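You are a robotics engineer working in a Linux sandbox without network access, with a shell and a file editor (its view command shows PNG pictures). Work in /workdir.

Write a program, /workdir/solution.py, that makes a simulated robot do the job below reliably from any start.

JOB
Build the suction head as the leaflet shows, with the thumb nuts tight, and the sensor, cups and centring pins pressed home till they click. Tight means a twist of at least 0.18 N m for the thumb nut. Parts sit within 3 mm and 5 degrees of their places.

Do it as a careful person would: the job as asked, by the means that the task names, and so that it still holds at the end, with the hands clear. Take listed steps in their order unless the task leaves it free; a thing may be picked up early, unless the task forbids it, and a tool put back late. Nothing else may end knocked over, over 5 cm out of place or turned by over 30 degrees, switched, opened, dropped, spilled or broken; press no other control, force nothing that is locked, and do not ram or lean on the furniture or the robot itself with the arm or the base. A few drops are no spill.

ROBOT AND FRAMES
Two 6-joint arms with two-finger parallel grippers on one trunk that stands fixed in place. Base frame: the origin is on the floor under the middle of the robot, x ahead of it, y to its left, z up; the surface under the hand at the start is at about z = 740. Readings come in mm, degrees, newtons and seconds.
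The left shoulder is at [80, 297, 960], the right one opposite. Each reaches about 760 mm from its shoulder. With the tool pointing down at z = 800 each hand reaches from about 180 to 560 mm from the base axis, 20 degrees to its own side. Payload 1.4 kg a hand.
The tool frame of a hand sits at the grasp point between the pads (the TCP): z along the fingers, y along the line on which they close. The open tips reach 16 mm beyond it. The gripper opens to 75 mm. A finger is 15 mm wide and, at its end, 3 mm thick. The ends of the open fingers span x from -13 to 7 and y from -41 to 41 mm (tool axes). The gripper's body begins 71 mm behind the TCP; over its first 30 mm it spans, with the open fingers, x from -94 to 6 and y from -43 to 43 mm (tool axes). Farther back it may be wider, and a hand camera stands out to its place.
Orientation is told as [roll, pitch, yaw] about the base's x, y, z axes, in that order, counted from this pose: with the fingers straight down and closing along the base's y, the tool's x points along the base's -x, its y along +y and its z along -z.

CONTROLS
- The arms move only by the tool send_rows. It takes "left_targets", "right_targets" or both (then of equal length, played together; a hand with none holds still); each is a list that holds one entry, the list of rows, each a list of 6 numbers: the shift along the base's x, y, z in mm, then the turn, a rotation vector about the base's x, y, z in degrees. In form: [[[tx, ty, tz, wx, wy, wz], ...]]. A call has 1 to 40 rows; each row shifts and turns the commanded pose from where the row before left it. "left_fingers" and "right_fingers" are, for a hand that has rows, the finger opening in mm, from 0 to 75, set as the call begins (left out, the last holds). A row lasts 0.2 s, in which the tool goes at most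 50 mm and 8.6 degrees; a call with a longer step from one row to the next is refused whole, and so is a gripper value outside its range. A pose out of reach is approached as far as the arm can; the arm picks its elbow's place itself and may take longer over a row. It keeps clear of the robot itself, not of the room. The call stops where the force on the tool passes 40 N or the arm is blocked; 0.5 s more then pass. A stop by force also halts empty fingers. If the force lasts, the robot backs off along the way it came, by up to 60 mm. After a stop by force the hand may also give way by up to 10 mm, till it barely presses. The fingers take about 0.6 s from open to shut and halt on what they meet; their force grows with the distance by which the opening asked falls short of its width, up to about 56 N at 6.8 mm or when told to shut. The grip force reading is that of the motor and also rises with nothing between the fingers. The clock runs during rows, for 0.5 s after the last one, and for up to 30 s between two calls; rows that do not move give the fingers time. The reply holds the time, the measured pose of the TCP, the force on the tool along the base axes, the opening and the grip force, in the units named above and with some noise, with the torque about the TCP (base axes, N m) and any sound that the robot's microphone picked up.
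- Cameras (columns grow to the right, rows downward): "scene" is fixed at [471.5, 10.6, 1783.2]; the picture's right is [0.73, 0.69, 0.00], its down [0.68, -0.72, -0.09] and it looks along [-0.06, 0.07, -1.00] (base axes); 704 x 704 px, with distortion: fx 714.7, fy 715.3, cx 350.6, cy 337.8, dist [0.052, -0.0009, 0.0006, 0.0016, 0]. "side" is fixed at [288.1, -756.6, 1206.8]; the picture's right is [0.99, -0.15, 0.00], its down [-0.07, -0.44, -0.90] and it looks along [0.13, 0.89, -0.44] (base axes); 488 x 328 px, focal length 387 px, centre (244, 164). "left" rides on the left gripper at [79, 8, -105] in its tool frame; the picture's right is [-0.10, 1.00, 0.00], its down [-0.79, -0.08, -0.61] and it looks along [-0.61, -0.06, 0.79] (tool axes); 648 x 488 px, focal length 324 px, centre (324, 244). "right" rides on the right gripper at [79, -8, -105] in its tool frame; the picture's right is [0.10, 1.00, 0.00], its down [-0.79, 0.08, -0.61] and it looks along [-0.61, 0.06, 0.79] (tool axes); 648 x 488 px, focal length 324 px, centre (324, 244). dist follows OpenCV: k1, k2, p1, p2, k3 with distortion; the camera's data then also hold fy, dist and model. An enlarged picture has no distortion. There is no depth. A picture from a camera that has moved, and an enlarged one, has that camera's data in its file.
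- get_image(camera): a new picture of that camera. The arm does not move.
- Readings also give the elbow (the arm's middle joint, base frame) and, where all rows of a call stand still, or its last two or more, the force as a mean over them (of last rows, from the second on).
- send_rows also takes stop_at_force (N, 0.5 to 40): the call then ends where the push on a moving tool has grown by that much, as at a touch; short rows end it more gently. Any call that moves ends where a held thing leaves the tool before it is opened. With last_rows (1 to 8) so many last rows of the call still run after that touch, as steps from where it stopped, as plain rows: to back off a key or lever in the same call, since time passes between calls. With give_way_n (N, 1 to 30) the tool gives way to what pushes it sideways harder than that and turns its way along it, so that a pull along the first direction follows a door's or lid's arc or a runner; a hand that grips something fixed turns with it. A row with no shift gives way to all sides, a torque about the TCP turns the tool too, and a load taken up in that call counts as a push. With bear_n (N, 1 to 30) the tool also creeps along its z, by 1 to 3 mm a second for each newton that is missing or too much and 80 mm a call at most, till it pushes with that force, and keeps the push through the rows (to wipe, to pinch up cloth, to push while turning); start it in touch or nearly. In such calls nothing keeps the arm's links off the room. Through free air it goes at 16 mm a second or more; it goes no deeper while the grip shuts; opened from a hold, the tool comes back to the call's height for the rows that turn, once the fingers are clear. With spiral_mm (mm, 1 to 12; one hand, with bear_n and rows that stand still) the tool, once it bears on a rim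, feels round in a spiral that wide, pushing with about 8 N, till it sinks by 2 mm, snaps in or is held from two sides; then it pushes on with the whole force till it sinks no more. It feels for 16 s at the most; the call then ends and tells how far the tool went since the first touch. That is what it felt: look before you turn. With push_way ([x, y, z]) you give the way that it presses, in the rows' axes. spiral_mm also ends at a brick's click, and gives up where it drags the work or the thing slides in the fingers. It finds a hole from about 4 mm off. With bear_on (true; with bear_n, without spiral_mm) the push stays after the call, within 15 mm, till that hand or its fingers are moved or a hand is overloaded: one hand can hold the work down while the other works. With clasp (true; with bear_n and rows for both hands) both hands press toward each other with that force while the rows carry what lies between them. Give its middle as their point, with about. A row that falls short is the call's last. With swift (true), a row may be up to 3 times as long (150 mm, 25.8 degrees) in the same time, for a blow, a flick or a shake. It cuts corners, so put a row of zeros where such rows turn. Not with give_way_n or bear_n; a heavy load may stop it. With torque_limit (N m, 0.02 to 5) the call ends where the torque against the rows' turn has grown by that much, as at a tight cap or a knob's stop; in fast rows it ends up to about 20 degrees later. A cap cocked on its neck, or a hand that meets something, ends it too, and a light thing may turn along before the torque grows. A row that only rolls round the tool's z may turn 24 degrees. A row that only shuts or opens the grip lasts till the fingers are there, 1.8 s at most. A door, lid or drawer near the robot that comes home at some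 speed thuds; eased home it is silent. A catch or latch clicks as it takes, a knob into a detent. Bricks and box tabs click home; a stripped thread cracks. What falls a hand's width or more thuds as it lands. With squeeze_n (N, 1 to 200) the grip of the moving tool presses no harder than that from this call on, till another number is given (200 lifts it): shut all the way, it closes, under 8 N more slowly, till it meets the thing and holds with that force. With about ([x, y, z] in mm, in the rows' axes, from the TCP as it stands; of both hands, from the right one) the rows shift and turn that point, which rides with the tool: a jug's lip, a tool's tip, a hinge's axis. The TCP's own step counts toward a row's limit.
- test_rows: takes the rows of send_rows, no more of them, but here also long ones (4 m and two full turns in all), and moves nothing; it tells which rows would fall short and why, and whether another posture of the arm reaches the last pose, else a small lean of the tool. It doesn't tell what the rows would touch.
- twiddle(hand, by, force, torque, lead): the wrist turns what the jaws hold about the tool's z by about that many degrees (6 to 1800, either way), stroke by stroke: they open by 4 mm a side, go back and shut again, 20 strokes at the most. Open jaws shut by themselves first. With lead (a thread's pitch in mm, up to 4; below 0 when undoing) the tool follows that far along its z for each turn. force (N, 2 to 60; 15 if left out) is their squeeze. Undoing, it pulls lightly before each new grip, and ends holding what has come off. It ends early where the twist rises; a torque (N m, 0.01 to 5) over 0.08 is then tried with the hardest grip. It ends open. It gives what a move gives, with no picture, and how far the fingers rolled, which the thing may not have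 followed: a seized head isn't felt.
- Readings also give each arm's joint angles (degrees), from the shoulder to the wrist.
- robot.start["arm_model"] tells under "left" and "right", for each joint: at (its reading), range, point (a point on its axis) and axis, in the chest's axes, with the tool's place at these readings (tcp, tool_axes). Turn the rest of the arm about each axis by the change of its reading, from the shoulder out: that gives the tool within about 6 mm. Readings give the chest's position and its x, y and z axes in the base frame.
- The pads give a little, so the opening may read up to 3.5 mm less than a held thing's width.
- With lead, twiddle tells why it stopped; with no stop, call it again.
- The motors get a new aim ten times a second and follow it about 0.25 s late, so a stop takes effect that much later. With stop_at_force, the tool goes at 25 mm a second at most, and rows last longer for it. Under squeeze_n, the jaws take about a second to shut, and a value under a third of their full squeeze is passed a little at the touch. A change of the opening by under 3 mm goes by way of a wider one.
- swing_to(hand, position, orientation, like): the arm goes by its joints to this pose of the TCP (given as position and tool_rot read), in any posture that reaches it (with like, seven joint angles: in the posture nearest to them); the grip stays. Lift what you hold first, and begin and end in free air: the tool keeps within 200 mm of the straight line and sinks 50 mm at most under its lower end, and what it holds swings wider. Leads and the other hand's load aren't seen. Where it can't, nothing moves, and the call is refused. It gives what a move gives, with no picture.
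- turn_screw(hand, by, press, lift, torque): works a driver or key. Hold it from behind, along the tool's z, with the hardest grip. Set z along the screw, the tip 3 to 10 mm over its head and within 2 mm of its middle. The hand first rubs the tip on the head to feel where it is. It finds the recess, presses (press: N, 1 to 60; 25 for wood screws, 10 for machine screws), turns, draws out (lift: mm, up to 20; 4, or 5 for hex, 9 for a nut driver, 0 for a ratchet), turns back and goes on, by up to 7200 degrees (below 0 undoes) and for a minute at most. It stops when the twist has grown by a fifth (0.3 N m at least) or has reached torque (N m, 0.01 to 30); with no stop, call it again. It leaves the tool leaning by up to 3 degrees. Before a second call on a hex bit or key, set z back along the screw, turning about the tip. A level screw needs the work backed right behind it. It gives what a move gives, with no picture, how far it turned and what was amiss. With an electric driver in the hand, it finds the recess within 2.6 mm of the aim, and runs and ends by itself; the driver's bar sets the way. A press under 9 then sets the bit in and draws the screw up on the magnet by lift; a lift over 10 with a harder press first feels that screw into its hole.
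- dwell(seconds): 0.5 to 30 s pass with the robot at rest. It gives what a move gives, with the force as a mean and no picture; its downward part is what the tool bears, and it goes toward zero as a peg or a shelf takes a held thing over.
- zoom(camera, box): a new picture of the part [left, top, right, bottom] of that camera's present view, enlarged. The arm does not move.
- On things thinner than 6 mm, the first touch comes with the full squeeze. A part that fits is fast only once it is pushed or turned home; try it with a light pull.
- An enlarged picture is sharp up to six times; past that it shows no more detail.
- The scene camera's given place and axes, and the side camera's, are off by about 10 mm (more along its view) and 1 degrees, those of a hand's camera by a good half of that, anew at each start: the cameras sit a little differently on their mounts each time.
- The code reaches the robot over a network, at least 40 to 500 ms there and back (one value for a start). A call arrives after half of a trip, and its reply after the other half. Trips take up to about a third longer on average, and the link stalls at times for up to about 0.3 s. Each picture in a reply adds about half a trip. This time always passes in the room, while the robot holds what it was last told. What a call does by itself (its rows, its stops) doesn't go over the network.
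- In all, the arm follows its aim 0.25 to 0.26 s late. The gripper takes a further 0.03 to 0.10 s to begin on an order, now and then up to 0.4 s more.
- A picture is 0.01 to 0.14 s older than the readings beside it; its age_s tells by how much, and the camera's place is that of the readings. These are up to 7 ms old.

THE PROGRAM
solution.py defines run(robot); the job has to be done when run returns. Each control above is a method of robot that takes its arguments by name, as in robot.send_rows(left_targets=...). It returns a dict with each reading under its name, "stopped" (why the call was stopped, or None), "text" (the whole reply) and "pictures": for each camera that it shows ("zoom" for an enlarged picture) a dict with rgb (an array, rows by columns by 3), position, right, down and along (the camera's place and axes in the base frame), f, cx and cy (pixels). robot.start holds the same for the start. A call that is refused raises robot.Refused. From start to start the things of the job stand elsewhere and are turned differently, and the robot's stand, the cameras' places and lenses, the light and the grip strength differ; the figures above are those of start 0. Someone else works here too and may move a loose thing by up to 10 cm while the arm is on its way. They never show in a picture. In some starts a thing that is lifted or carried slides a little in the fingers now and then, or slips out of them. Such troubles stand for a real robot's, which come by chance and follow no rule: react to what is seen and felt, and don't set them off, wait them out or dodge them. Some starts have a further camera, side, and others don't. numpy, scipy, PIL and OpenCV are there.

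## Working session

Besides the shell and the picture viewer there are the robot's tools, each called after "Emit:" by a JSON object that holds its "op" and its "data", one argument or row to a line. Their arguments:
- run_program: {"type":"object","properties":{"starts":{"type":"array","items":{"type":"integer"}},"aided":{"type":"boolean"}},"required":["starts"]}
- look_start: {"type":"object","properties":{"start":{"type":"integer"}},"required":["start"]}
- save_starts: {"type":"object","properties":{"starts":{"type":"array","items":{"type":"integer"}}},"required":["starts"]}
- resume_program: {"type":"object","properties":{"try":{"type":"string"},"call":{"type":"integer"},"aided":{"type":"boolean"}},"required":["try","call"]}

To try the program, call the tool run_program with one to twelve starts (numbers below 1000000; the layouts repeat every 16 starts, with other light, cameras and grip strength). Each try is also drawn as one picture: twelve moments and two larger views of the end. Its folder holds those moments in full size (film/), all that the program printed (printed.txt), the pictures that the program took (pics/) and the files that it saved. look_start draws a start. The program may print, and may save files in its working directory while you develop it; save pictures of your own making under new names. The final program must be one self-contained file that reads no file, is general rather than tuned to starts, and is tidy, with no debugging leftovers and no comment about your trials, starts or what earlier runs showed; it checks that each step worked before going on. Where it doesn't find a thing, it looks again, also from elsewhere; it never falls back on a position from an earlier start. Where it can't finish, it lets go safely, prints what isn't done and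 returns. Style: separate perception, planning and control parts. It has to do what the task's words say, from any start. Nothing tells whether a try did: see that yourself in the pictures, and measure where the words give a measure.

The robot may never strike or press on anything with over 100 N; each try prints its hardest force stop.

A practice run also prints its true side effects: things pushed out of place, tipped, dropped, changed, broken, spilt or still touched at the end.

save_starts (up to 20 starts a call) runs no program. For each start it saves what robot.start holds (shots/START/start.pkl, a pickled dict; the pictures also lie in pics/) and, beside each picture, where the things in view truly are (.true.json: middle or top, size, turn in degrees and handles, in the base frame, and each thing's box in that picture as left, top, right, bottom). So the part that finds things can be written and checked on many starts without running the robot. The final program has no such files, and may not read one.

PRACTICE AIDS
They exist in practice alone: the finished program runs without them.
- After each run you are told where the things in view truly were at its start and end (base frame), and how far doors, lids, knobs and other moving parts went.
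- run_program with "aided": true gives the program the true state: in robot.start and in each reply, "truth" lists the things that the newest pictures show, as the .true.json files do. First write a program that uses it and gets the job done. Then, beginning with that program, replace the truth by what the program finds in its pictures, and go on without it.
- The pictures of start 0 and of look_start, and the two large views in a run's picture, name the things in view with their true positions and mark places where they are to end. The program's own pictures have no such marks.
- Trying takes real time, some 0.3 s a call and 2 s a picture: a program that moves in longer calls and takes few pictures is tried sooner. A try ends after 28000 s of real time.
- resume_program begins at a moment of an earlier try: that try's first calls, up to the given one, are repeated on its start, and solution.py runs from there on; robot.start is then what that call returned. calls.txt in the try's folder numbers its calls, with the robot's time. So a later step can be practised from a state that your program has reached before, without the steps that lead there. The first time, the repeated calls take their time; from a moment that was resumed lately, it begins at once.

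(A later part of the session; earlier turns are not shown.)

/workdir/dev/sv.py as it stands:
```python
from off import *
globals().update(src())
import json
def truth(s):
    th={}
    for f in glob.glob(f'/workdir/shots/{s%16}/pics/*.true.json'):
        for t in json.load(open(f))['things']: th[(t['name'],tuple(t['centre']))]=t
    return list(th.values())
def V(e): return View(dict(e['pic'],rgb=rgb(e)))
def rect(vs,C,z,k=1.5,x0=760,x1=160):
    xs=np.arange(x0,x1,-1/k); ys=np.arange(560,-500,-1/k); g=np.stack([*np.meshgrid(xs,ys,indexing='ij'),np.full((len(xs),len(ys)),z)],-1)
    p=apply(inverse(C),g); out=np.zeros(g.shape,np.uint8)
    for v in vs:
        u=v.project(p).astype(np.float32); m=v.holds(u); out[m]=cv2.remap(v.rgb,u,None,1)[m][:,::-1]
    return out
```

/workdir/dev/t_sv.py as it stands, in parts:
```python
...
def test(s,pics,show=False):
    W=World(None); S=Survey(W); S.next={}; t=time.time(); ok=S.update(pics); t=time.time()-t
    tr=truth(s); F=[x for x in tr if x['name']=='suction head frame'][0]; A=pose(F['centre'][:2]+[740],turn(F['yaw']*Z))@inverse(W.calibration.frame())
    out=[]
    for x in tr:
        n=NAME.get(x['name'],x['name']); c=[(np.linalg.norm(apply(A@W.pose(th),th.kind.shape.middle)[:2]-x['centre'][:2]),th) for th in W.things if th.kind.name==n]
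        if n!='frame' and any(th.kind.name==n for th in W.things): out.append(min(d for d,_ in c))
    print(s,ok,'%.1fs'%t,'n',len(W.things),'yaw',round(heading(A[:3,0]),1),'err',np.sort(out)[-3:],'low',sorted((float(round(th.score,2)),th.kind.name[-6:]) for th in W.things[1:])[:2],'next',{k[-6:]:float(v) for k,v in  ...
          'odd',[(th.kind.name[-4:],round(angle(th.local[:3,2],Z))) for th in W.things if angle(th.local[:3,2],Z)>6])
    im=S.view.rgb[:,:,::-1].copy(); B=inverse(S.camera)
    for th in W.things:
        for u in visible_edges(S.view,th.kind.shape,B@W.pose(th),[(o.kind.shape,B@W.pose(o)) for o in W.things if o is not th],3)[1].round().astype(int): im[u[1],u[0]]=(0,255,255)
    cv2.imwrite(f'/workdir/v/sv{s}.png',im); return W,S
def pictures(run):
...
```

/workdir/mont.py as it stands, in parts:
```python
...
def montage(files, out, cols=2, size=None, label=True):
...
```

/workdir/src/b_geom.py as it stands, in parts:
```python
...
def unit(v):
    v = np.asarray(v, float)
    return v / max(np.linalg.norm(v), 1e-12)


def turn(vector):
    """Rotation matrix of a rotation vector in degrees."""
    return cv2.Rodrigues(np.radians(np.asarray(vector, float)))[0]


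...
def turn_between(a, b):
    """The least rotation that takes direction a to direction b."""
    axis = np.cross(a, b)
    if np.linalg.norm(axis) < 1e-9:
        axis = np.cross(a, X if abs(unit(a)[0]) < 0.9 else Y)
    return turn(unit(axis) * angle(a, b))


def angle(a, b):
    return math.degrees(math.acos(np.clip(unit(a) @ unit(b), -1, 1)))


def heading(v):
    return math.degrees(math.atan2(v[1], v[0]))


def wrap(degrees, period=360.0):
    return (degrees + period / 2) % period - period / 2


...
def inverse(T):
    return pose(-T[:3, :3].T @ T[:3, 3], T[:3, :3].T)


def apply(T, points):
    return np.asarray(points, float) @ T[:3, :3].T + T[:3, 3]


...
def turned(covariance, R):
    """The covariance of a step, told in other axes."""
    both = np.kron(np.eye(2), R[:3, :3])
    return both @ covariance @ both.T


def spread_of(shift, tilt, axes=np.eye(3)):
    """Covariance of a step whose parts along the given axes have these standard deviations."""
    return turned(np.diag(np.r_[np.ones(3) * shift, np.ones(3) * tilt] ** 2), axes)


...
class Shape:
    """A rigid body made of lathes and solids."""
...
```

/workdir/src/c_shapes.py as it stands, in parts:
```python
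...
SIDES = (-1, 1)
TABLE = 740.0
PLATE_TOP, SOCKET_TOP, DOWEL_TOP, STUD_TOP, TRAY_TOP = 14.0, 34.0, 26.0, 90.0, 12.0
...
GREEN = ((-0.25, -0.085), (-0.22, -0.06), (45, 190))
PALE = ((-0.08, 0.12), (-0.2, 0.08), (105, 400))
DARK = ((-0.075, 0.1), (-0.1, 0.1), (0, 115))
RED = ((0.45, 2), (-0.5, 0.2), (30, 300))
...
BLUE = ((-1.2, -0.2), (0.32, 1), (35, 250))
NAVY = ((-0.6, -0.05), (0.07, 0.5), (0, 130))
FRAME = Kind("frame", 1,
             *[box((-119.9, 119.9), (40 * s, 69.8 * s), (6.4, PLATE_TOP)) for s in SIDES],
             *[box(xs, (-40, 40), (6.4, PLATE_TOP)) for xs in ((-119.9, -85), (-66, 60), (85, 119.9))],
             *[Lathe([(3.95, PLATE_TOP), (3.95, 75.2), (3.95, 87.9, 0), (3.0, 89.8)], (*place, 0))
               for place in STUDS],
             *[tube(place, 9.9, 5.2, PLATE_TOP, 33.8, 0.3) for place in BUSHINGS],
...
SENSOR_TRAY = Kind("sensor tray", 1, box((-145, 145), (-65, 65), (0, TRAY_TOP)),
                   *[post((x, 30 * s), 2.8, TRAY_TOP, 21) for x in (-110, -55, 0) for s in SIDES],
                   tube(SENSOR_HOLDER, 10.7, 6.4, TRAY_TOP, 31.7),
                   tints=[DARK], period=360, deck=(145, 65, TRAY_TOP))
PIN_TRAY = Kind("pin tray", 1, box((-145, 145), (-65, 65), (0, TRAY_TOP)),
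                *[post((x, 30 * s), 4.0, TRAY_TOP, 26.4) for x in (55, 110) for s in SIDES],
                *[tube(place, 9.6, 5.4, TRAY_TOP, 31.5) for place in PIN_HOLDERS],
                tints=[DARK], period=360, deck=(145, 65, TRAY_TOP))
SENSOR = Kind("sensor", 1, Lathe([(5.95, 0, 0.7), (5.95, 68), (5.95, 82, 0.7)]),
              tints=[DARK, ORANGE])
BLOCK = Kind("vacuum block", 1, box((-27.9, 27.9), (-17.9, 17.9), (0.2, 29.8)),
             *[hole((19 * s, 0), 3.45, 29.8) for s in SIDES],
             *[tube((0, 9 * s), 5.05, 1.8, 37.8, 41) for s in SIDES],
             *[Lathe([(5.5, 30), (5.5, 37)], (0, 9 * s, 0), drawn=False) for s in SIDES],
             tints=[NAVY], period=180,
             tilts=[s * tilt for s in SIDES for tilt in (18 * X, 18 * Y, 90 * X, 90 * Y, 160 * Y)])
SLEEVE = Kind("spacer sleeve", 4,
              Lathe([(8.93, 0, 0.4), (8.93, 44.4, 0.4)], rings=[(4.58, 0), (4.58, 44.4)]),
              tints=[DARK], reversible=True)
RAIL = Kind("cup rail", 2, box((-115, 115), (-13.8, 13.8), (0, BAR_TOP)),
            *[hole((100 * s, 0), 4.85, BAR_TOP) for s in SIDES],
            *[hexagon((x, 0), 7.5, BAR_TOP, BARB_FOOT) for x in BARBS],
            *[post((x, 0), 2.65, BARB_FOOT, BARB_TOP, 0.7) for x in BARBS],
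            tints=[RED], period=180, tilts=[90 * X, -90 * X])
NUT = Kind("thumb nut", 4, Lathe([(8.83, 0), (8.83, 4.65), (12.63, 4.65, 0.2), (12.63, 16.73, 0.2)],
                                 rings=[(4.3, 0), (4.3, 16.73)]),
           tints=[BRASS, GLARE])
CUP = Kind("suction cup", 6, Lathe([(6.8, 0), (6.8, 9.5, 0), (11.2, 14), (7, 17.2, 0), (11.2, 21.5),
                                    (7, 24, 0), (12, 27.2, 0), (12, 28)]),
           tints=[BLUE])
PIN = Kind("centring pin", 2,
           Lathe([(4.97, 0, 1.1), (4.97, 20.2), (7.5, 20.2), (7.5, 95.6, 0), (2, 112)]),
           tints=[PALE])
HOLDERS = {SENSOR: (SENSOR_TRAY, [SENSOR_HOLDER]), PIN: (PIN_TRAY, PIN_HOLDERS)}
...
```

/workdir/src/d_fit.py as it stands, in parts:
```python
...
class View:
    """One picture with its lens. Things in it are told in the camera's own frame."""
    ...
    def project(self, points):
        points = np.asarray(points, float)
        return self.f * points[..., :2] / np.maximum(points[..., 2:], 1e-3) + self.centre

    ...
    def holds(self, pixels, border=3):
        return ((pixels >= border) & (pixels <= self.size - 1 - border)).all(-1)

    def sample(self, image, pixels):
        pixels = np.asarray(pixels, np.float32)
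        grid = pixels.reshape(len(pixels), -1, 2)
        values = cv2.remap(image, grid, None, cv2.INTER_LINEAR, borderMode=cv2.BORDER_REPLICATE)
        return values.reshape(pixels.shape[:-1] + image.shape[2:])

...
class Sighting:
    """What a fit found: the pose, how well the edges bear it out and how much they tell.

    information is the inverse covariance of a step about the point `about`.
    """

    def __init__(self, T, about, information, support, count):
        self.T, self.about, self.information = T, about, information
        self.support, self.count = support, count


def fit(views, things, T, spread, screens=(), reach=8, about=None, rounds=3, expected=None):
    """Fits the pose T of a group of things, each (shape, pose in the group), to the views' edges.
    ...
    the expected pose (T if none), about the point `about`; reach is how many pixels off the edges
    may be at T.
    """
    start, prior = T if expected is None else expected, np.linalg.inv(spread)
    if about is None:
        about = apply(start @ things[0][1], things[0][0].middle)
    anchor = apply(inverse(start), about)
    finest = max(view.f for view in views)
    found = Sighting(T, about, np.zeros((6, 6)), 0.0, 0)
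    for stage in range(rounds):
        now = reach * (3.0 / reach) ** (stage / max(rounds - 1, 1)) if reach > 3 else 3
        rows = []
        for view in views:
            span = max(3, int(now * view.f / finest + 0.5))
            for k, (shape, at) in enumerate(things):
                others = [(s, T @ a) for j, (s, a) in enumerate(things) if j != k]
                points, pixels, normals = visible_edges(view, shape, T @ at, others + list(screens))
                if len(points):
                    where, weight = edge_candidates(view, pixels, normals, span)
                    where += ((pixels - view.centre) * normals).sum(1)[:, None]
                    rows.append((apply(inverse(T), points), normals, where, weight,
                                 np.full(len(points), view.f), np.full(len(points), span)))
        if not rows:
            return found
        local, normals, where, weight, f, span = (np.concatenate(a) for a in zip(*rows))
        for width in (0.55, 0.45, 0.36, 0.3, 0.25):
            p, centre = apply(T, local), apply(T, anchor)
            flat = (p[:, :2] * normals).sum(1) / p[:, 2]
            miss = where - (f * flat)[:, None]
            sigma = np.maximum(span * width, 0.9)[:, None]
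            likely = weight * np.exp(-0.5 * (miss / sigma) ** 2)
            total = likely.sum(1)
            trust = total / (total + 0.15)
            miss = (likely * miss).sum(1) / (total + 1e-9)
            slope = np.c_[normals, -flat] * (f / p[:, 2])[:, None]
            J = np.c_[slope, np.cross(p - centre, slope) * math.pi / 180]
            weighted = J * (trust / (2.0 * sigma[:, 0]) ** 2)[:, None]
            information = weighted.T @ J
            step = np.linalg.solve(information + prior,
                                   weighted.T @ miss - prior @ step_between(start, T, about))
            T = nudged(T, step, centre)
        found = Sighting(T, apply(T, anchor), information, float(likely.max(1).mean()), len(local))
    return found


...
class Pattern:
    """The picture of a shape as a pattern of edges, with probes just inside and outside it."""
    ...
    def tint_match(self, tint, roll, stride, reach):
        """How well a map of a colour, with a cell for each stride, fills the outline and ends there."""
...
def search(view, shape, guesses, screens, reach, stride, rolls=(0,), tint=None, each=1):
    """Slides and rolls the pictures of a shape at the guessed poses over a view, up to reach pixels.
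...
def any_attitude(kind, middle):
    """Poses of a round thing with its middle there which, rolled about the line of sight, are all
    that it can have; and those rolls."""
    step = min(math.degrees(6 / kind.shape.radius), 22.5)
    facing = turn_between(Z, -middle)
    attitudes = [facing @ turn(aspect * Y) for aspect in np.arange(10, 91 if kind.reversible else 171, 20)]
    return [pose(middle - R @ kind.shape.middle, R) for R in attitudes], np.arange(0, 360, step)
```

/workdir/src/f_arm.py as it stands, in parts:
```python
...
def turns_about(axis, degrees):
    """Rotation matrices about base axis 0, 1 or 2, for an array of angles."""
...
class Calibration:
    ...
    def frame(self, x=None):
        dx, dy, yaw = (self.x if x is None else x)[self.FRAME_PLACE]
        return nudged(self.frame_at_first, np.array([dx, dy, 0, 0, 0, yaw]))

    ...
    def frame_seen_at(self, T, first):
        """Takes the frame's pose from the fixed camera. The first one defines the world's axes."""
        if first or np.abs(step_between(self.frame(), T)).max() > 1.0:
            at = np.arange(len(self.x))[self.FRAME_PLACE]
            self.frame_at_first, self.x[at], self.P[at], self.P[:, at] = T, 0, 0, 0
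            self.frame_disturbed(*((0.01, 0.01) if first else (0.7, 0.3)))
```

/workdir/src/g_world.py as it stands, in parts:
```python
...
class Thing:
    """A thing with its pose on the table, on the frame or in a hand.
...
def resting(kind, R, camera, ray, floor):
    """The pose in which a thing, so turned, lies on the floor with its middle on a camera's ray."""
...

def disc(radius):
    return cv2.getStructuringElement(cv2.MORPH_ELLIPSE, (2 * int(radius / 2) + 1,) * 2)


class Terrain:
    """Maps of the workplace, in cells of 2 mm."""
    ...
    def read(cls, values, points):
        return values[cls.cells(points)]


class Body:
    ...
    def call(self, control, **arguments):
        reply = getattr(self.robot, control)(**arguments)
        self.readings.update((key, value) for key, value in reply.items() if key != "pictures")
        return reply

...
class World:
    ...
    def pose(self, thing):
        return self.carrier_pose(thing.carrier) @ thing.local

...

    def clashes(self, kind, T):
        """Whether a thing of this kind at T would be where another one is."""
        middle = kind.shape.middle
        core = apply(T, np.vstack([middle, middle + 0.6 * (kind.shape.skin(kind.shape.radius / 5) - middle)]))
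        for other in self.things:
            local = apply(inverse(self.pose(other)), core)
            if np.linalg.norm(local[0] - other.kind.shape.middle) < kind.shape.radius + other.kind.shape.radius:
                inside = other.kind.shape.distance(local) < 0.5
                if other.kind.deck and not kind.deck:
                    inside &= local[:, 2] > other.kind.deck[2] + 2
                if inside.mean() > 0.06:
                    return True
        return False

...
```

View /workdir/v/a.png

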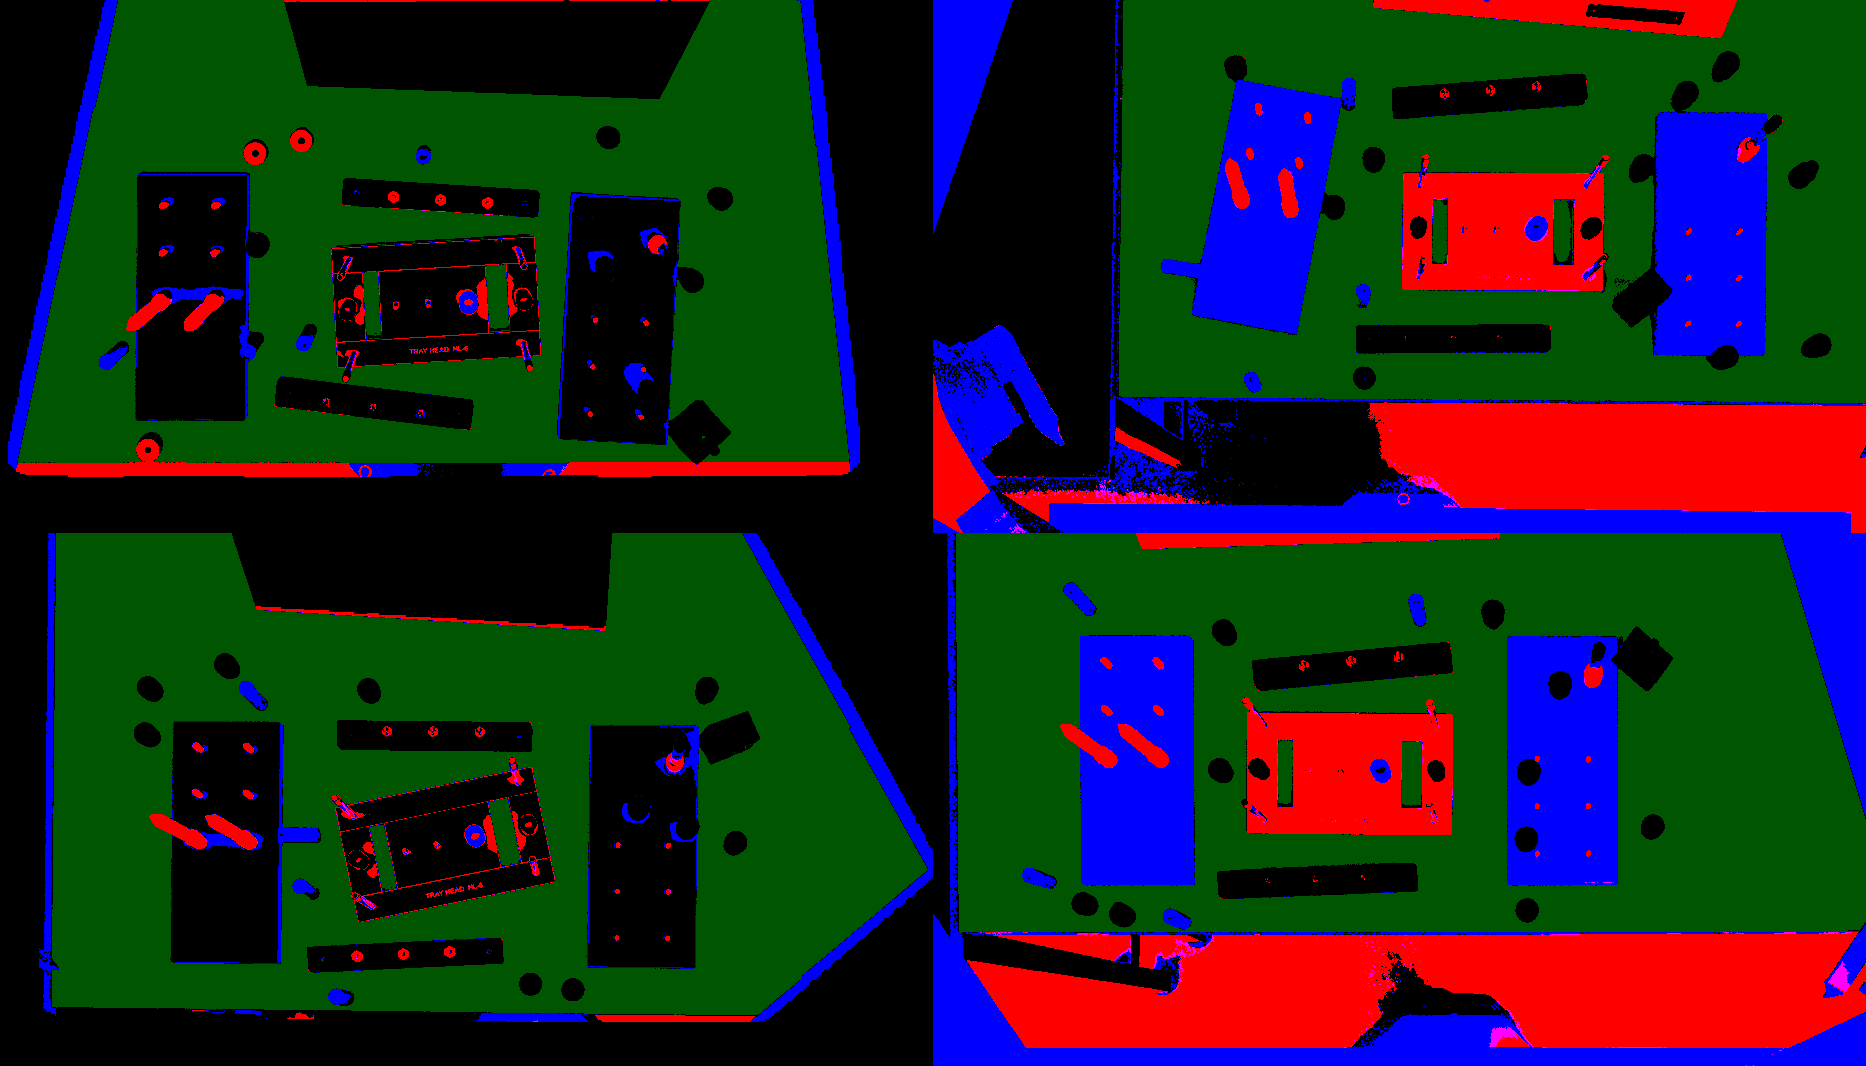

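```bash
cd /workdir && cat > src/i_survey.py <<'P'
# ======================================================================================
# Perception: the survey of the table by the fixed camera
# ======================================================================================

class Overview(View):
    """Enlarged pictures of the scene camera, joined into one that looks straight down.

    Its maps of colours and areas have a cell for every second pixel.
    """

    AREA, GRAIN = np.array([[790.0, 580], [150, -540]]), 0.6

    def __init__(self, pictures):
        place = np.array(pictures[0]["position"], float)
        cy, cx = (self.AREA[0] - place[:2]) / self.GRAIN
        lens = dict(f=(place[2] - TABLE) / self.GRAIN, cx=cx, cy=cy,
                    position=place, right=-Y, down=-X, along=-Z)
        super().__init__(dict(lens, rgb=self._join(pictures, View(dict(lens, rgb=np.zeros((1, 1, 3)))))))
        small = self.tone[::2, ::2]
        middle = small[len(small) // 6:-len(small) // 6:4, 100:-100:4].reshape(-1, 3)
        greenness = 2 * middle[:, 1] - middle[:, 0] - middle[:, 2]
        balance = (115, 136, 118) / np.median(middle[greenness > np.median(greenness)], axis=0)
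        r, g, b = cv2.split(small * np.float32(balance))
        self.traits = np.dstack([np.log((r + 8) / (g + 8)), np.log((b + 8) / (g + 8)), (r + g + b) / 3])
        self.green = self.tint([GREEN])
        self.table, self.foreign = self._table_and_foreign()

    def _join(self, pictures, whole):
        rows, columns = ((self.AREA[0] - self.AREA[1]) / self.GRAIN).astype(int)
        joined, filled = np.zeros((rows, columns, 3), np.uint8), np.zeros((rows, columns), np.float32)
        for tile in map(View, pictures):
            H = whole.lens() @ whole.told[:3, :3].T @ tile.told[:3, :3] @ np.linalg.inv(tile.lens())
            ramps = [np.minimum(np.arange(n), np.arange(n)[::-1]).clip(0, 40) for n in tile.size[::-1]]
            weight = cv2.warpPerspective(np.outer(*ramps).astype(np.float32), H, (columns, rows))
            part = cv2.warpPerspective(tile.rgb, H, (columns, rows), flags=cv2.INTER_CUBIC)
            joined = cv2.blendLinear(joined, part, filled, weight)
            filled += weight
        return joined

    def _table_and_foreign(self):
        """The table top, and the large pale things that stand at its rim, such as the leaflet."""
        _, labels, stats, _ = cv2.connectedComponentsWithStats(cv2.erode(self.green, disc(4)))
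        sizes = stats[1:, cv2.CC_STAT_AREA]
        green = np.uint8(np.isin(labels, 1 + np.flatnonzero(sizes > 0.2 * sizes.max())))
        table = cv2.fillConvexPoly(0 * green, cv2.convexHull(cv2.findNonZero(green)), 1)
        table &= self.traits[..., 2] > 0.5
        table = cv2.morphologyEx(table, cv2.MORPH_CLOSE, disc(12))
        rim = table > cv2.erode(table, disc(4), borderValue=0)
        pale, foreign = cv2.morphologyEx(self.tint([PALE]) * table, cv2.MORPH_CLOSE, disc(3)), 0 * table
        for outline in cv2.findContours(pale, cv2.RETR_EXTERNAL, cv2.CHAIN_APPROX_NONE)[0]:
            if rim[outline[:, 0, 1], outline[:, 0, 0]].sum() > 60:
                cv2.fillConvexPoly(foreign, cv2.convexHull(outline), 1)
        return table > cv2.dilate(foreign, disc(2)), foreign

    def tint(self, tints):
        """A map of where one of these colours shows."""
        return np.max([cv2.inRange(self.traits, *np.array(tint, float).T) for tint in tints], axis=0)

    def plain(self, corners):
        """The part within some corners that has the same colour as its surroundings there."""
        hull = cv2.convexHull((self.project(corners) / 2).round().astype(np.int32))
        area = cv2.fillConvexPoly(0 * self.green, hull, 1) > 0
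        levels = np.dstack([128 + 100 * self.traits[..., :2], 40 * np.log(self.traits[..., 2] + 8)])
        levels = levels.clip(0, 255).astype(np.uint8)
        usual = np.where(area[..., None], levels, np.median(levels[area], 0).astype(np.uint8))
        return area & (cv2.absdiff(levels, cv2.medianBlur(usual, 45)) < (8, 8, 6)).all(2)

    def places(self, kind, tint, count):
        """Where the footprint of a kind covers a colour best: (ray, yaw), the best first."""
        shrink = int(kind.shape.radius ** 0.5 / 2.2) if kind.period else 1
        small = cv2.resize(tint, None, fx=1 / shrink, fy=1 / shrink, interpolation=cv2.INTER_AREA)
        half = np.ptp(kind.shape.corners, axis=0)[:2] / 2 / (2 * shrink * self.GRAIN)
        span = int(np.linalg.norm(half)) + 4
        cells = np.mgrid[-span:span + 1, -span:span + 1].transpose(1, 2, 0)
        best, yaws = np.zeros((2,) + small.shape, np.float32)
        for yaw in np.arange(0, 180, max(4.0, 120 / half[0])) if kind.period else (0,):
            beyond = (np.abs(cells @ turn(yaw * Z)[:2, :2]) - half).max(2)
            inside, rim = beyond < 0, (beyond > 1) & (beyond < 3)
            match = cv2.filter2D(small, cv2.CV_32F, np.float32(inside / inside.sum() - 0.3 * rim / rim.sum()))
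            yaws[match > best], best = yaw, np.maximum(match, best)
        for _ in range(count):
            _, most, _, (u, v) = cv2.minMaxLoc(best)
            if most > 50:
                yield self.ray(2 * shrink * np.array([u, v]) + shrink - 1), float(yaws[v, u])
            cv2.circle(best, (u, v), int(1.6 * half.min()), 0, -1)


class Survey:
    """Finds the frame, all things that lie about, and the free part of the table."""

    LEAST, SURE, PLAIN = 0.75, 1.05, 1.35

    def __init__(self, world):
        self.world, self.camera, self.view = world, None, None

    def take_pictures(self):
        scene = View(self.world.body.robot.start["pictures"]["scene"])
        area = np.mgrid[170:740:15, -500:550:15].reshape(2, -1).T
        pixels = scene.project(apply(inverse(scene.told), np.c_[area, np.full(len(area), TABLE)]))
        size, pictures = (scene.size * 0.36).astype(int), []
        for corner in itertools.product(*np.linspace(0, scene.size - size, 3).astype(int).T):
            if ((pixels > corner) & (pixels < corner + size)).all(1).any():
                part = [int(v) for v in (*corner, *(corner + size))]
                pictures.append(self.world.body.call("zoom", camera="scene", box=part)["pictures"]["zoom"])
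        return pictures

    def update(self, pictures):
        """Finds the frame and all loose things anew. Tells whether the frame was found."""
        world, view = self.world, Overview(pictures)
        self.view, area = view, view.table & (view.green == 0)
        if not self._find_frame(area):
            return False
        world.things = [thing for thing in world.things if thing.carrier != "table"]
        cells = view.project(apply(inverse(self.camera), Terrain.places()))
        world.table_top = (view.sample(np.uint8(view.table), cells / 2) > 0) & view.holds(cells)
        foreign = view.sample(view.foreign, cells / 2)
        world.ground = TABLE + np.minimum(4 * cv2.distanceTransform(foreign, cv2.DIST_L2, 3), 270)
        for kind in (SENSOR_TRAY, PIN_TRAY):
            self._find(kind, area)
        for thing in world.things:
            if thing.kind.deck:
                slab = np.array(thing.kind.deck) * list(itertools.product(SIDES, SIDES, (0, 1)))
                area &= ~view.plain(apply(inverse(self.camera) @ world.pose(thing), slab))
        for kind in (RAIL, BLOCK, SENSOR, PIN, CUP, NUT, SLEEVE):
            self._find(kind, area)
        return True

    def _find_frame(self, area):
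        """The first sight of the frame also tells where the camera is."""
        world, view, first = self.world, self.view, self.camera is None
        camera = view.told if first else self.camera
        back = inverse(camera)
        doubt = spread_of([8, 8, 25], [1.5, 1.5, 2]) if first else spread_of([5, 5, 0.3], [0.1, 0.1, 2])
        mounted = [(t.kind.shape, t.local) for t in world.things if t.carrier == "frame"]
        starts = [] if first else [back @ world.calibration.frame()]
        tint = view.tint([PALE] + [RED, BLUE, NAVY] * (len(mounted) > 1)) * area
        for (ray, yaw), flip in itertools.product(view.places(FRAME, tint, 2), (0, 180)):
            guess = back @ resting(FRAME, turn((yaw + flip) * Z), camera, ray, None)
            starts += itertools.islice(search(view, FRAME.shape, [guess], (), 50, 4, (-3, 0, 3)), 1)
        rough = sorted((fit([view], mounted[:1], T, turned(doubt, back), reach=14) for T in starts),
                       key=lambda sighting: -sighting.support)
        best = max((fit([view], mounted, each.T, turned(doubt, back), reach=5) for each in rough[:3]),
                   key=lambda sighting: sighting.support, default=None)
        if best is None or best.support < 0.5:
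            return False
        T = camera @ best.T
        flat = pose([*T[:2, 3], TABLE], turn(heading(T[:3, 0]) * Z))
        if first:
            self.camera = flat @ inverse(best.T)
        world.calibration.frame_seen_at(flat, first)
        return True

    def _find(self, kind, area):
        """Adds as many things of a kind as are missing, if they show in that part of the picture."""
        world, view = self.world, self.view
        wanted = kind.count - sum(thing.kind is kind for thing in world.things)
        tint = view.tint(kind.tints) * area
        tray, holders = HOLDERS.get(kind, (None, ()))
        found = [self._judge(kind, world.pose(thing) @ pose([*place, TRAY_TOP]), tint, 0.2)
                 for thing in world.things for place in holders if thing.kind is tray and wanted]
        for ray, yaw in view.places(kind, tint, 2 * wanted + (0 if kind.period else 8)):
            sure = np.array([apply(T, kind.shape.middle) for score, T in found if score > self.SURE]).reshape(-1, 3)
            apart = np.linalg.norm(sure[:, None] - sure, axis=2) + np.tri(len(sure)) * 99 > 20
            if apart.all(0).sum() >= wanted + bool(kind.deck):
                break
            found.append(self._recognise(kind, ray, yaw, tint))
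        for score, T in sorted(found, key=lambda each: -each[0]):
            if score > self.LEAST and wanted and not world.clashes(kind, T):
                world.things.append(Thing(kind, T, spread_of([1.5, 1.5, 2.5], 5)))
                world.things[-1].score = score # DEV
                wanted -= 1
            elif score > 0.5 and not world.clashes(kind, T): # DEV
                self.next[kind.name]=round(score,2); break # DEV

    def _recognise(self, kind, ray, yaw, tint):
        """The best score and pose of a kind near a ray. It is first tried upright."""
        view, camera, back, floor = self.view, self.camera, inverse(self.camera), self.world.floor
        flips = range(0, kind.period or 1, 180)
        guesses = [back @ resting(kind, turn((yaw + flip) * Z) @ tilt, camera, ray, floor)
                   for tilt in kind.tilts for flip in flips]
        rolls = np.arange(-2, 3) * math.degrees(5 / kind.shape.radius) if kind.period else (0,)
        trials = [([guess], rolls, 1) for guess in guesses[:len(flips)]]
        trials.append((guesses[len(flips):], rolls, 3) if kind.period
                      else (*any_attitude(kind, apply(guesses[0], kind.shape.middle)), 4))
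        best, reach = (0.0, np.eye(4)), np.clip(0.6 * kind.shape.radius, 10, 24) / view.GRAIN
        for k, (guesses, rolls, count) in enumerate(trials):
            if k == len(flips) and best[0] > self.PLAIN:
                break
            for T in itertools.islice(search(view, kind.shape, guesses, (), reach, 2, rolls, tint), count):
                T = resting(kind, settled(camera @ T), camera, apply(T, kind.shape.middle), floor)
                if not self.world.clashes(kind, T):
                    best = max(best, self._judge(kind, T, tint), key=lambda each: each[0])
        return best

    def _judge(self, kind, T, tint, bonus=0.0):
        """Fits a kind from a pose. Gives a score by its edges and its colour, and the fitted pose."""
        world, view, back = self.world, self.view, inverse(self.camera)
        screens = [(thing.kind.shape, back @ world.pose(thing)) for thing in world.things
                   if np.linalg.norm(world.pose(thing)[:2, 3] - T[:2, 3])
                   < thing.kind.shape.radius + kind.shape.radius + 50]
        doubt = spread_of([4, 4, 1], [0.2, 0.2, 3]) if kind.deck else spread_of([3, 3, 2], [3, 3, 8])
        sighting = fit([view], [(kind.shape, np.eye(4))], back @ T, turned(doubt, back), screens, 7)
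        if sighting.count < 20:
            return 0.0, T
        T, support = self.camera @ sighting.T, sighting.support
        if kind.deck:
            posts = [(Shape(*kind.shape.pieces[1:]), np.eye(4))]
            support = fit([view], posts, sighting.T, spread_of(0.5, 0.1), screens, 3, rounds=1).support
        match = Pattern(view, kind.shape, sighting.T, screens, 5).tint_match(tint, 0, 2, 0)
        return support + match.item() + world.likelihood(kind, T) + bonus, T
P
python3 - <<'P'
s=open('/workdir/src/g_world.py').read()
s=s.replace('''def disc(radius):''','''def settled(R):
    """A rotation, set upright, level or upside down if it nearly is."""
    axis = R[:3, 2]
    nearest = max((Z, -Z, unit(axis * (1, 1, 0))), key=lambda way: way @ axis)
    return (turn_between(axis, nearest) if angle(axis, nearest) < 12 else np.eye(3)) @ R[:3, :3]


def disc(radius):''').replace("(2 * int(radius / 2) + 1,) * 2","(2 * int(radius) + 1,) * 2")
s=s.replace('''    def clashes(''','''    def likelihood(self, kind, T):
        """A bonus for a usual way to lie, and a penalty for leaning with nothing to lean on."""
        tilt = angle(T[:3, 2], Z * (np.sign(T[2, 2]) if kind.reversible else 1))
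        if abs(wrap(tilt, 90)) < 10:
            return 0.06 if tilt < 45 else 0.0
        around = apply(T, kind.shape.middle) + (kind.shape.radius + 6) * turns_about(2, np.arange(0, 360, 30)) @ X
        return -0.04 if np.ptp(self.floor(around)) else -0.2

    def clashes(''')
open('/workdir/src/g_world.py','w').write(s)
s=open('/workdir/src/c_shapes.py').read()
s=s.replace("DARK = ((-0.075, 0.1), (-0.1, 0.1), (0, 115))","DARK = ((-0.16, 0.1), (-0.2, 0.1), (0, 115))")
s=s.replace("(7, 24, 0), (12, 27.2, 0), (12, 28)]),","(7, 24, 0), (12, 27.2, 0), (12, 28)], rings=[(2.6, 0)]),")
open('/workdir/src/c_shapes.py','w').write(s)
s=open('/workdir/src/d_fit.py').read()
open('/workdir/src/d_fit.py','w').write(s)
P
cd dev; python3 t_sv.py 17 19 20 21 22 23 24 27 28 29 30 31
```

```text
17 True 7.6s n 22 yaw -0.2 err [2.5 3.5 3.6] low [(1.02, 'n tray'), (1.08, 'r tray')] next {'r tray': 0.69, 'sleeve': 0.55} odd [('lock', 20), (' nut', 20)]
19 True 7.2s n 22 yaw -0.8 err [1.6 1.6 3. ] low [(1.05, 'r tray'), (1.12, 'n tray')] next {'r tray': 0.58, 'sleeve': 0.88} odd [('lock', 16), (' nut', 23)]
20 True 7.3s n 22 yaw 0.6 err [2.7 3.2 6.4] low [(0.98, 'r tray'), (1.09, 'n tray')] next {'r tray': 0.7} odd [('lock', 17), ('eeve', 91), ('eeve', 91)]
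21 True 7.9s n 22 yaw 0.4 err [1.7 1.8 1.9] low [(1.02, 'r tray'), (1.11, 'n tray')] next {'r tray': 0.7, 'sleeve': 0.89} odd [(' cup', 18), (' cup', 16), (' nut', 20), ('eeve', 91)]
22 True 7.3s n 22 yaw 0.1 err [1.6 1.8 2.8] low [(1.06, 'r tray'), (1.07, 'n tray')] next {'r tray': 0.62, 'sleeve': 0.87} odd [(' cup', 23), (' nut', 24)]
23 True 9.2s n 22 yaw 0.7 err [  4.1   6.6 130.6] low [(0.98, 'mb nut'), (1.03, ' block')] next {'r tray': 0.57, 'mb nut': 0.91, 'sleeve': 0.57} odd [('lock', 96), (' cup', 180), (' nut', 23), (' nut', 90), ('eeve', 89)]
24 True 7.9s n 22 yaw -0.2 err [  1.4   3.3 237.8] low [(1.01, 'sleeve'), (1.05, 'n tray')] next {'r tray': 0.62, 'sleeve': 0.99} odd [('lock', 14), (' cup', 23)]
27 True 8.1s n 21 yaw -0.2 err [  1.8   2.  116.5] low [(1.05, 'mb nut'), (1.09, 'n tray')] next {'r tray': 0.6, 'mb nut': 0.56} odd [('lock', 25), (' nut', 138), ('eeve', 90)]
28 True 7.0s n 22 yaw 0.4 err [2.1 2.3 2.6] low [(1.1, 'r tray'), (1.11, 'n tray')] next {'r tray': 0.58} odd [('lock', 13), (' cup', 20), ('eeve', 90)]
29 True 6.6s n 22 yaw 0.3 err [2.7 3.2 3.3] low [(1.1, 'n tray'), (1.12, 'p rail')] next {'r tray': 0.62} odd [('lock', 169)]
30 True 9.9s n 22 yaw -0.4 err [ 0.9 51.8 58.4] low [(0.79, 'mb nut'), (0.79, 'sleeve')] next {'r tray': 0.59, 'mb nut': 0.61, 'sleeve': 0.79} odd [('lock', 18), (' cup', 86), (' nut', 91), (' nut', 18), ('eeve', 15)]
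31 True 8.8s n 22 yaw 0.4 err [2.6 3.  4.9] low [(0.94, 'n tray'), (0.99, 'on cup')] next {'r tray': 0.63, 'sleeve': 0.89} odd [('rail', 7), ('lock', 15), (' cup', 88), (' nut', 21)]
```

```bash
cd /workdir/dev && python3 - <<'P'
s=open('t_sv.py').read()
s=s.replace("out.append(min(d for d,_ in c))","out.append(min(d for d,_ in c)); miss+=[(n,x['centre'])]*int(out[-1]>6)").replace("    out=[]","    out=[]; miss=[]")
s=s.replace("    cv2.imwrite(f'/workdir/v/sv{s}.png',im)","""    odd=[apply(W.pose(th),th.kind.shape.middle) for th in W.things[1:] if th.score<1.0 and not th.kind.deck or angle(th.local[:3,2],Z)>30]+[apply(inverse(A),c) for n,c in miss]
    for p in odd:
        u,v=S.view.project(apply(B,p)).astype(int); c=cv2.resize(np.pad(im,((60,60),(60,60),(0,0)))[v:v+120,u:u+120],None,fx=2,fy=2,interpolation=cv2.INTER_CUBIC); cv2.putText(c,str(s),(3,14),0,.5,(255,255,255)); CROPS.append(c)
    cv2.imwrite(f'/workdir/v/sv{s}.png',im)""").replace("NAME=","CROPS=[]\nNAME=")
s+="    montage(CROPS,'/workdir/v/a.png',8)\n"
open('t_sv.py','w').write(s)
s=open('../src/i_survey.py').read()
s=s.replace("spread_of([3, 3, 2], [3, 3, 8])","\\\n            spread_of([3, 3, 2], [2, 2, 8] if T[2, 2] > 0.999 and not kind.period else 8)")
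open('../src/i_survey.py','w').write(s)
P
python3 t_sv.py 20 23 24 27 29 30 31
```

```text
20 True 8.0s n 22 yaw 0.6 err [3.1 4.3 6.1] low [(0.98, 'r tray'), (1.09, 'n tray')] next {'r tray': 0.7} odd [('lock', 17), (' cup', 21), ('eeve', 92), ('eeve', 92)]
23 True 9.6s n 22 yaw 0.7 err [1.4 3.1 3.4] low [(0.9, 'mb nut'), (1.05, 'r tray')] next {'r tray': 0.57, 'mb nut': 0.85} odd [('lock', 13), (' cup', 180), (' nut', 26), (' nut', 31), ('eeve', 82)]
24 True 8.2s n 22 yaw -0.2 err [  2.4   3.3 237.8] low [(1.0, 'sleeve'), (1.05, 'n tray')] next {'r tray': 0.62, 'sleeve': 0.99} odd [('lock', 9), (' cup', 22)]
27 True 9.7s n 22 yaw -0.2 err [1.7 1.8 2. ] low [(0.83, 'sleeve'), (1.04, 'mb nut')] next {'r tray': 0.6, 'mb nut': 0.54, 'sleeve': 0.63} odd [('lock', 26), (' nut', 136), ('eeve', 89)]
29 True 6.8s n 22 yaw 0.3 err [3.2 3.2 6.1] low [(1.1, 'n tray'), (1.12, 'p rail')] next {'r tray': 0.62} odd [('lock', 169), (' cup', 21)]
30 True 10.0s n 22 yaw -0.4 err [ 0.9  1.7 58.5] low [(0.79, 'mb nut'), (0.83, 'sleeve')] next {'r tray': 0.59, 'mb nut': 0.62, 'sleeve': 0.8} odd [('lock', 18), (' cup', 86), (' nut', 90), (' nut', 19), ('eeve', 7), ('eeve', 13)]
31 True 8.9s n 22 yaw 0.4 err [2.6 3.  6.7] low [(0.94, 'n tray'), (1.07, ' block')] next {'r tray': 0.63, 'sleeve': 0.86} odd [('rail', 7), ('lock', 14), (' cup', 83), (' nut', 36)]
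```

View /workdir/v/a.png

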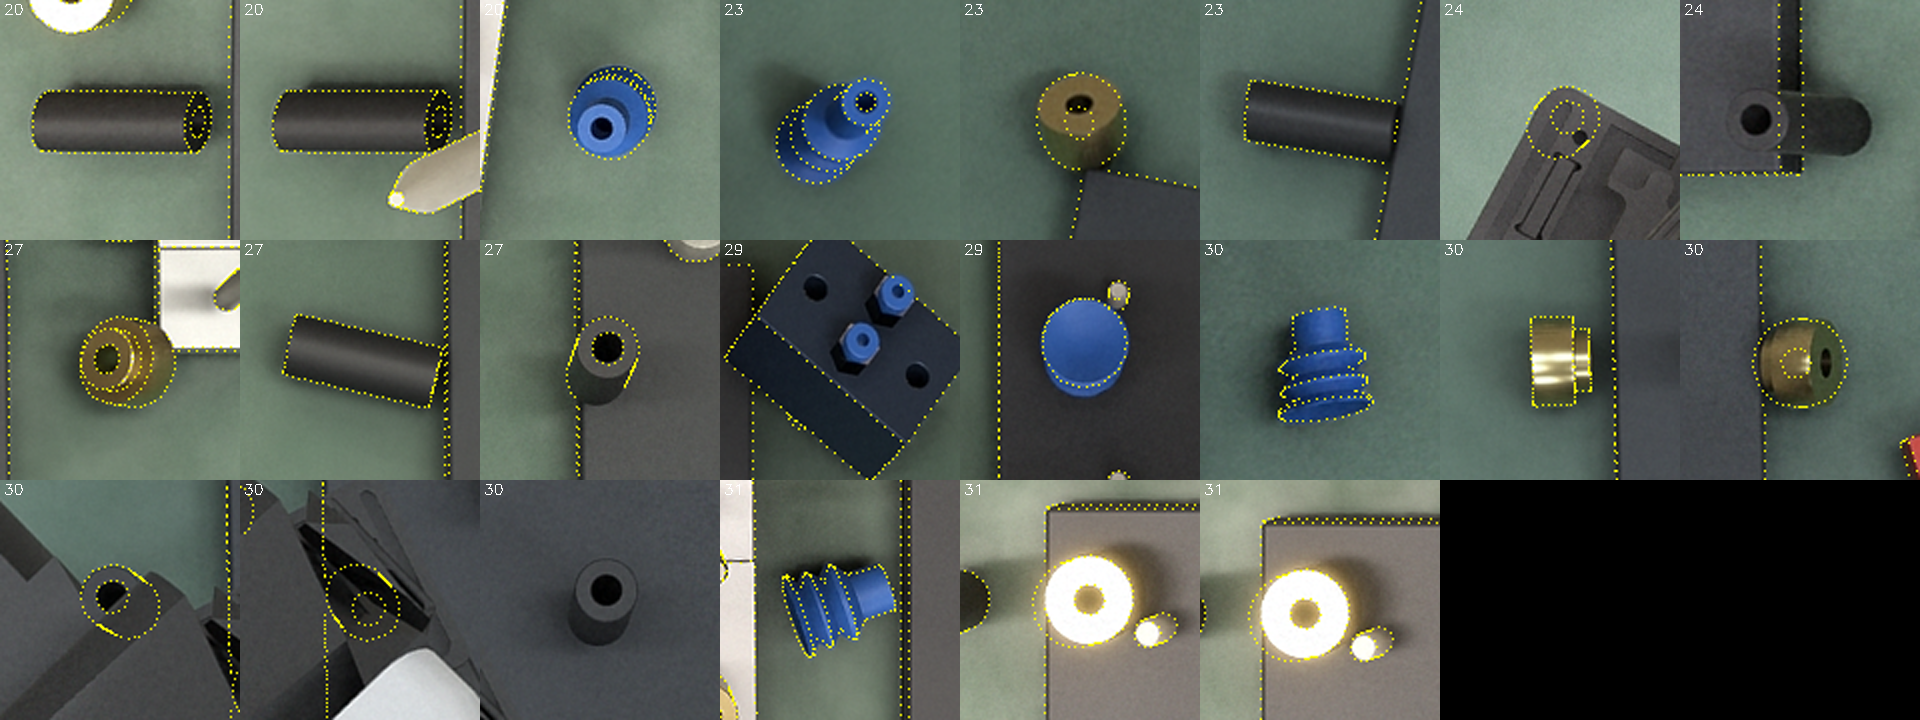

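```bash
cd /workdir && python3 - <<'P'
s=open('src/d_fit.py').read()
s=s.replace('''    information is the inverse covariance of a step about the point `about`.
    """

    def __init__(self, T, about, information, support, count):
        self.T, self.about, self.information = T, about, information
        self.support, self.count = support, count
''','''    information is the inverse covariance of a step about the point `about`. support is the share
    of the count of edge points that were found. evidence also grows with the length of those
    edges, and so tells between poses that show more or fewer of them.
    """

    def __init__(self, T, about, information, support=0.0, count=0, evidence=0.0):
        self.T, self.about, self.information = T, about, information
        self.support, self.count, self.evidence = support, count, evidence
''')
s=s.replace("np.zeros((6, 6)), 0.0, 0)","np.zeros((6, 6)))")
s=s.replace('''        found = Sighting(T, apply(T, anchor), information, float(likely.max(1).mean()), len(local))
    return found
''','''    cells = np.c_[p[:, :2] * (f / p[:, 2] / 5)[:, None], np.abs(normals[:, 0]) > 0.7, f].round()
    _, which, crowd = np.unique(cells, axis=0, return_inverse=True, return_counts=True)
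    girth = 2 * math.pi * things[0][0].radius * sum(view.f for view in views) / p[:, 2].mean() / 5
    return Sighting(T, apply(T, anchor), information, float(likely.max(1).mean()), len(local),
                    float(((likely.max(1) - 0.35) / crowd[which.ravel()]).sum() / girth))
''')
s=s.replace("    found = Sighting(T, about, np.zeros((6, 6)))\n","").replace("            return found\n        local,","            return Sighting(T, about, np.zeros((6, 6)))\n        local,")
open('src/d_fit.py','w').write(s)
s=open('src/i_survey.py').read()
s=s.replace("< (8, 8, 6)).all(2)","< (8, 8, 5)).all(2)").replace("most > 50","most > 30")
s=s.replace("for score, T in found if score > self.SURE","for score, _, T in found if score > self.SURE").replace("for score, T in sorted(found","for score, _, T in sorted(found")
s=s.replace("best, reach = (0.0, np.eye(4)),","best, reach = (0.0, 0.0, np.eye(4)),").replace("self._judge(kind, T, tint), key=lambda each: each[0])","self._judge(kind, T, tint), key=lambda each: each[1])")
s=s.replace("return 0.0, T","return 0.0, 0.0, T")
s=s.replace("        return support + match.item() + world.likelihood(kind, T) + bonus, T","        rest = match.item() + world.likelihood(kind, T) + bonus\n        return support + rest, (support if kind.deck else 0.4 * support + sighting.evidence) + rest, T")
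s=s.replace('"""Fits a kind from a pose. Gives a score by its edges and its colour, and the fitted pose."""','"""Fits a kind from a pose. Gives how surely one is there, the merit of this pose, and it."""')
open('src/i_survey.py','w').write(s)
P
cd dev;  python3 t_sv.py 17 19 20 21 22 23 24 27 28 29 30 31
```

```text
17 True 7.8s n 22 yaw -0.2 err [2.6 3.5 3.6] low [(1.01, 'p rail'), (1.02, 'n tray')] next {'r tray': 0.69, 'sleeve': 0.68} odd [('lock', 20), (' cup', 14)]
19 True 7.0s n 22 yaw -0.8 err [1.1 1.5 1.5] low [(1.05, 'r tray'), (1.12, 'n tray')] next {'r tray': 0.58, 'sleeve': 0.98} odd [('lock', 16)]
20 True 7.4s n 22 yaw 0.6 err [2.7 3.1 6.1] low [(0.98, 'r tray'), (1.09, 'n tray')] next {'r tray': 0.7} odd [('lock', 17), (' cup', 20), ('eeve', 92), ('eeve', 92)]
21 True 7.9s n 22 yaw 0.4 err [1.7 1.8 1.9] low [(1.02, 'r tray'), (1.11, 'n tray')] next {'r tray': 0.7, 'sleeve': 0.82} odd [(' nut', 21), ('eeve', 91)]
22 True 7.1s n 22 yaw 0.1 err [1.4 1.6 1.8] low [(1.06, 'r tray'), (1.07, 'n tray')] next {'r tray': 0.62, 'sleeve': 0.88} odd [(' cup', 18), (' cup', 12)]
23 True 10.2s n 22 yaw 0.7 err [1.  3.4 4.1] low [(0.9, 'mb nut'), (1.05, 'r tray')] next {'r tray': 0.57, 'mb nut': 0.85, 'sleeve': 0.6} odd [('lock', 13), (' cup', 180), (' nut', 31), ('eeve', 87)]
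24 True 8.4s n 22 yaw -0.2 err [1.3 2.  3.3] low [(0.98, 'sleeve'), (1.05, 'n tray')] next {'r tray': 0.62, 'sleeve': 0.98} odd [('lock', 14)]
27 True 10.1s n 22 yaw -0.2 err [1.7 1.8 2. ] low [(0.81, 'sleeve'), (1.04, 'mb nut')] next {'r tray': 0.6, 'mb nut': 0.57, 'sleeve': 0.69} odd [('lock', 26), (' nut', 136), ('eeve', 94)]
28 True 7.5s n 22 yaw 0.4 err [2.2 2.3 2.6] low [(1.1, 'r tray'), (1.11, 'n tray')] next {'r tray': 0.58, 'sleeve': 0.81} odd [('lock', 13), ('eeve', 90)]
29 True 7.7s n 22 yaw 0.3 err [2.8 3.  3.2] low [(1.1, 'n tray'), (1.12, 'p rail')] next {'r tray': 0.62} odd [('lock', 12)]
30 True 11.3s n 22 yaw -0.4 err [ 0.9  1.6 52.4] low [(0.79, 'mb nut'), (0.85, 'sleeve')] next {'r tray': 0.59, 'mb nut': 0.77, 'sleeve': 0.8} odd [('lock', 18), (' cup', 86), (' nut', 90), (' nut', 19), ('eeve', 7)]
31 True 9.2s n 22 yaw 0.4 err [2.6 3.  6.7] low [(0.94, 'n tray'), (1.07, ' block')] next {'r tray': 0.63, 'sleeve': 0.88} odd [('rail', 7), ('lock', 14), (' cup', 83), (' nut', 36)]
```

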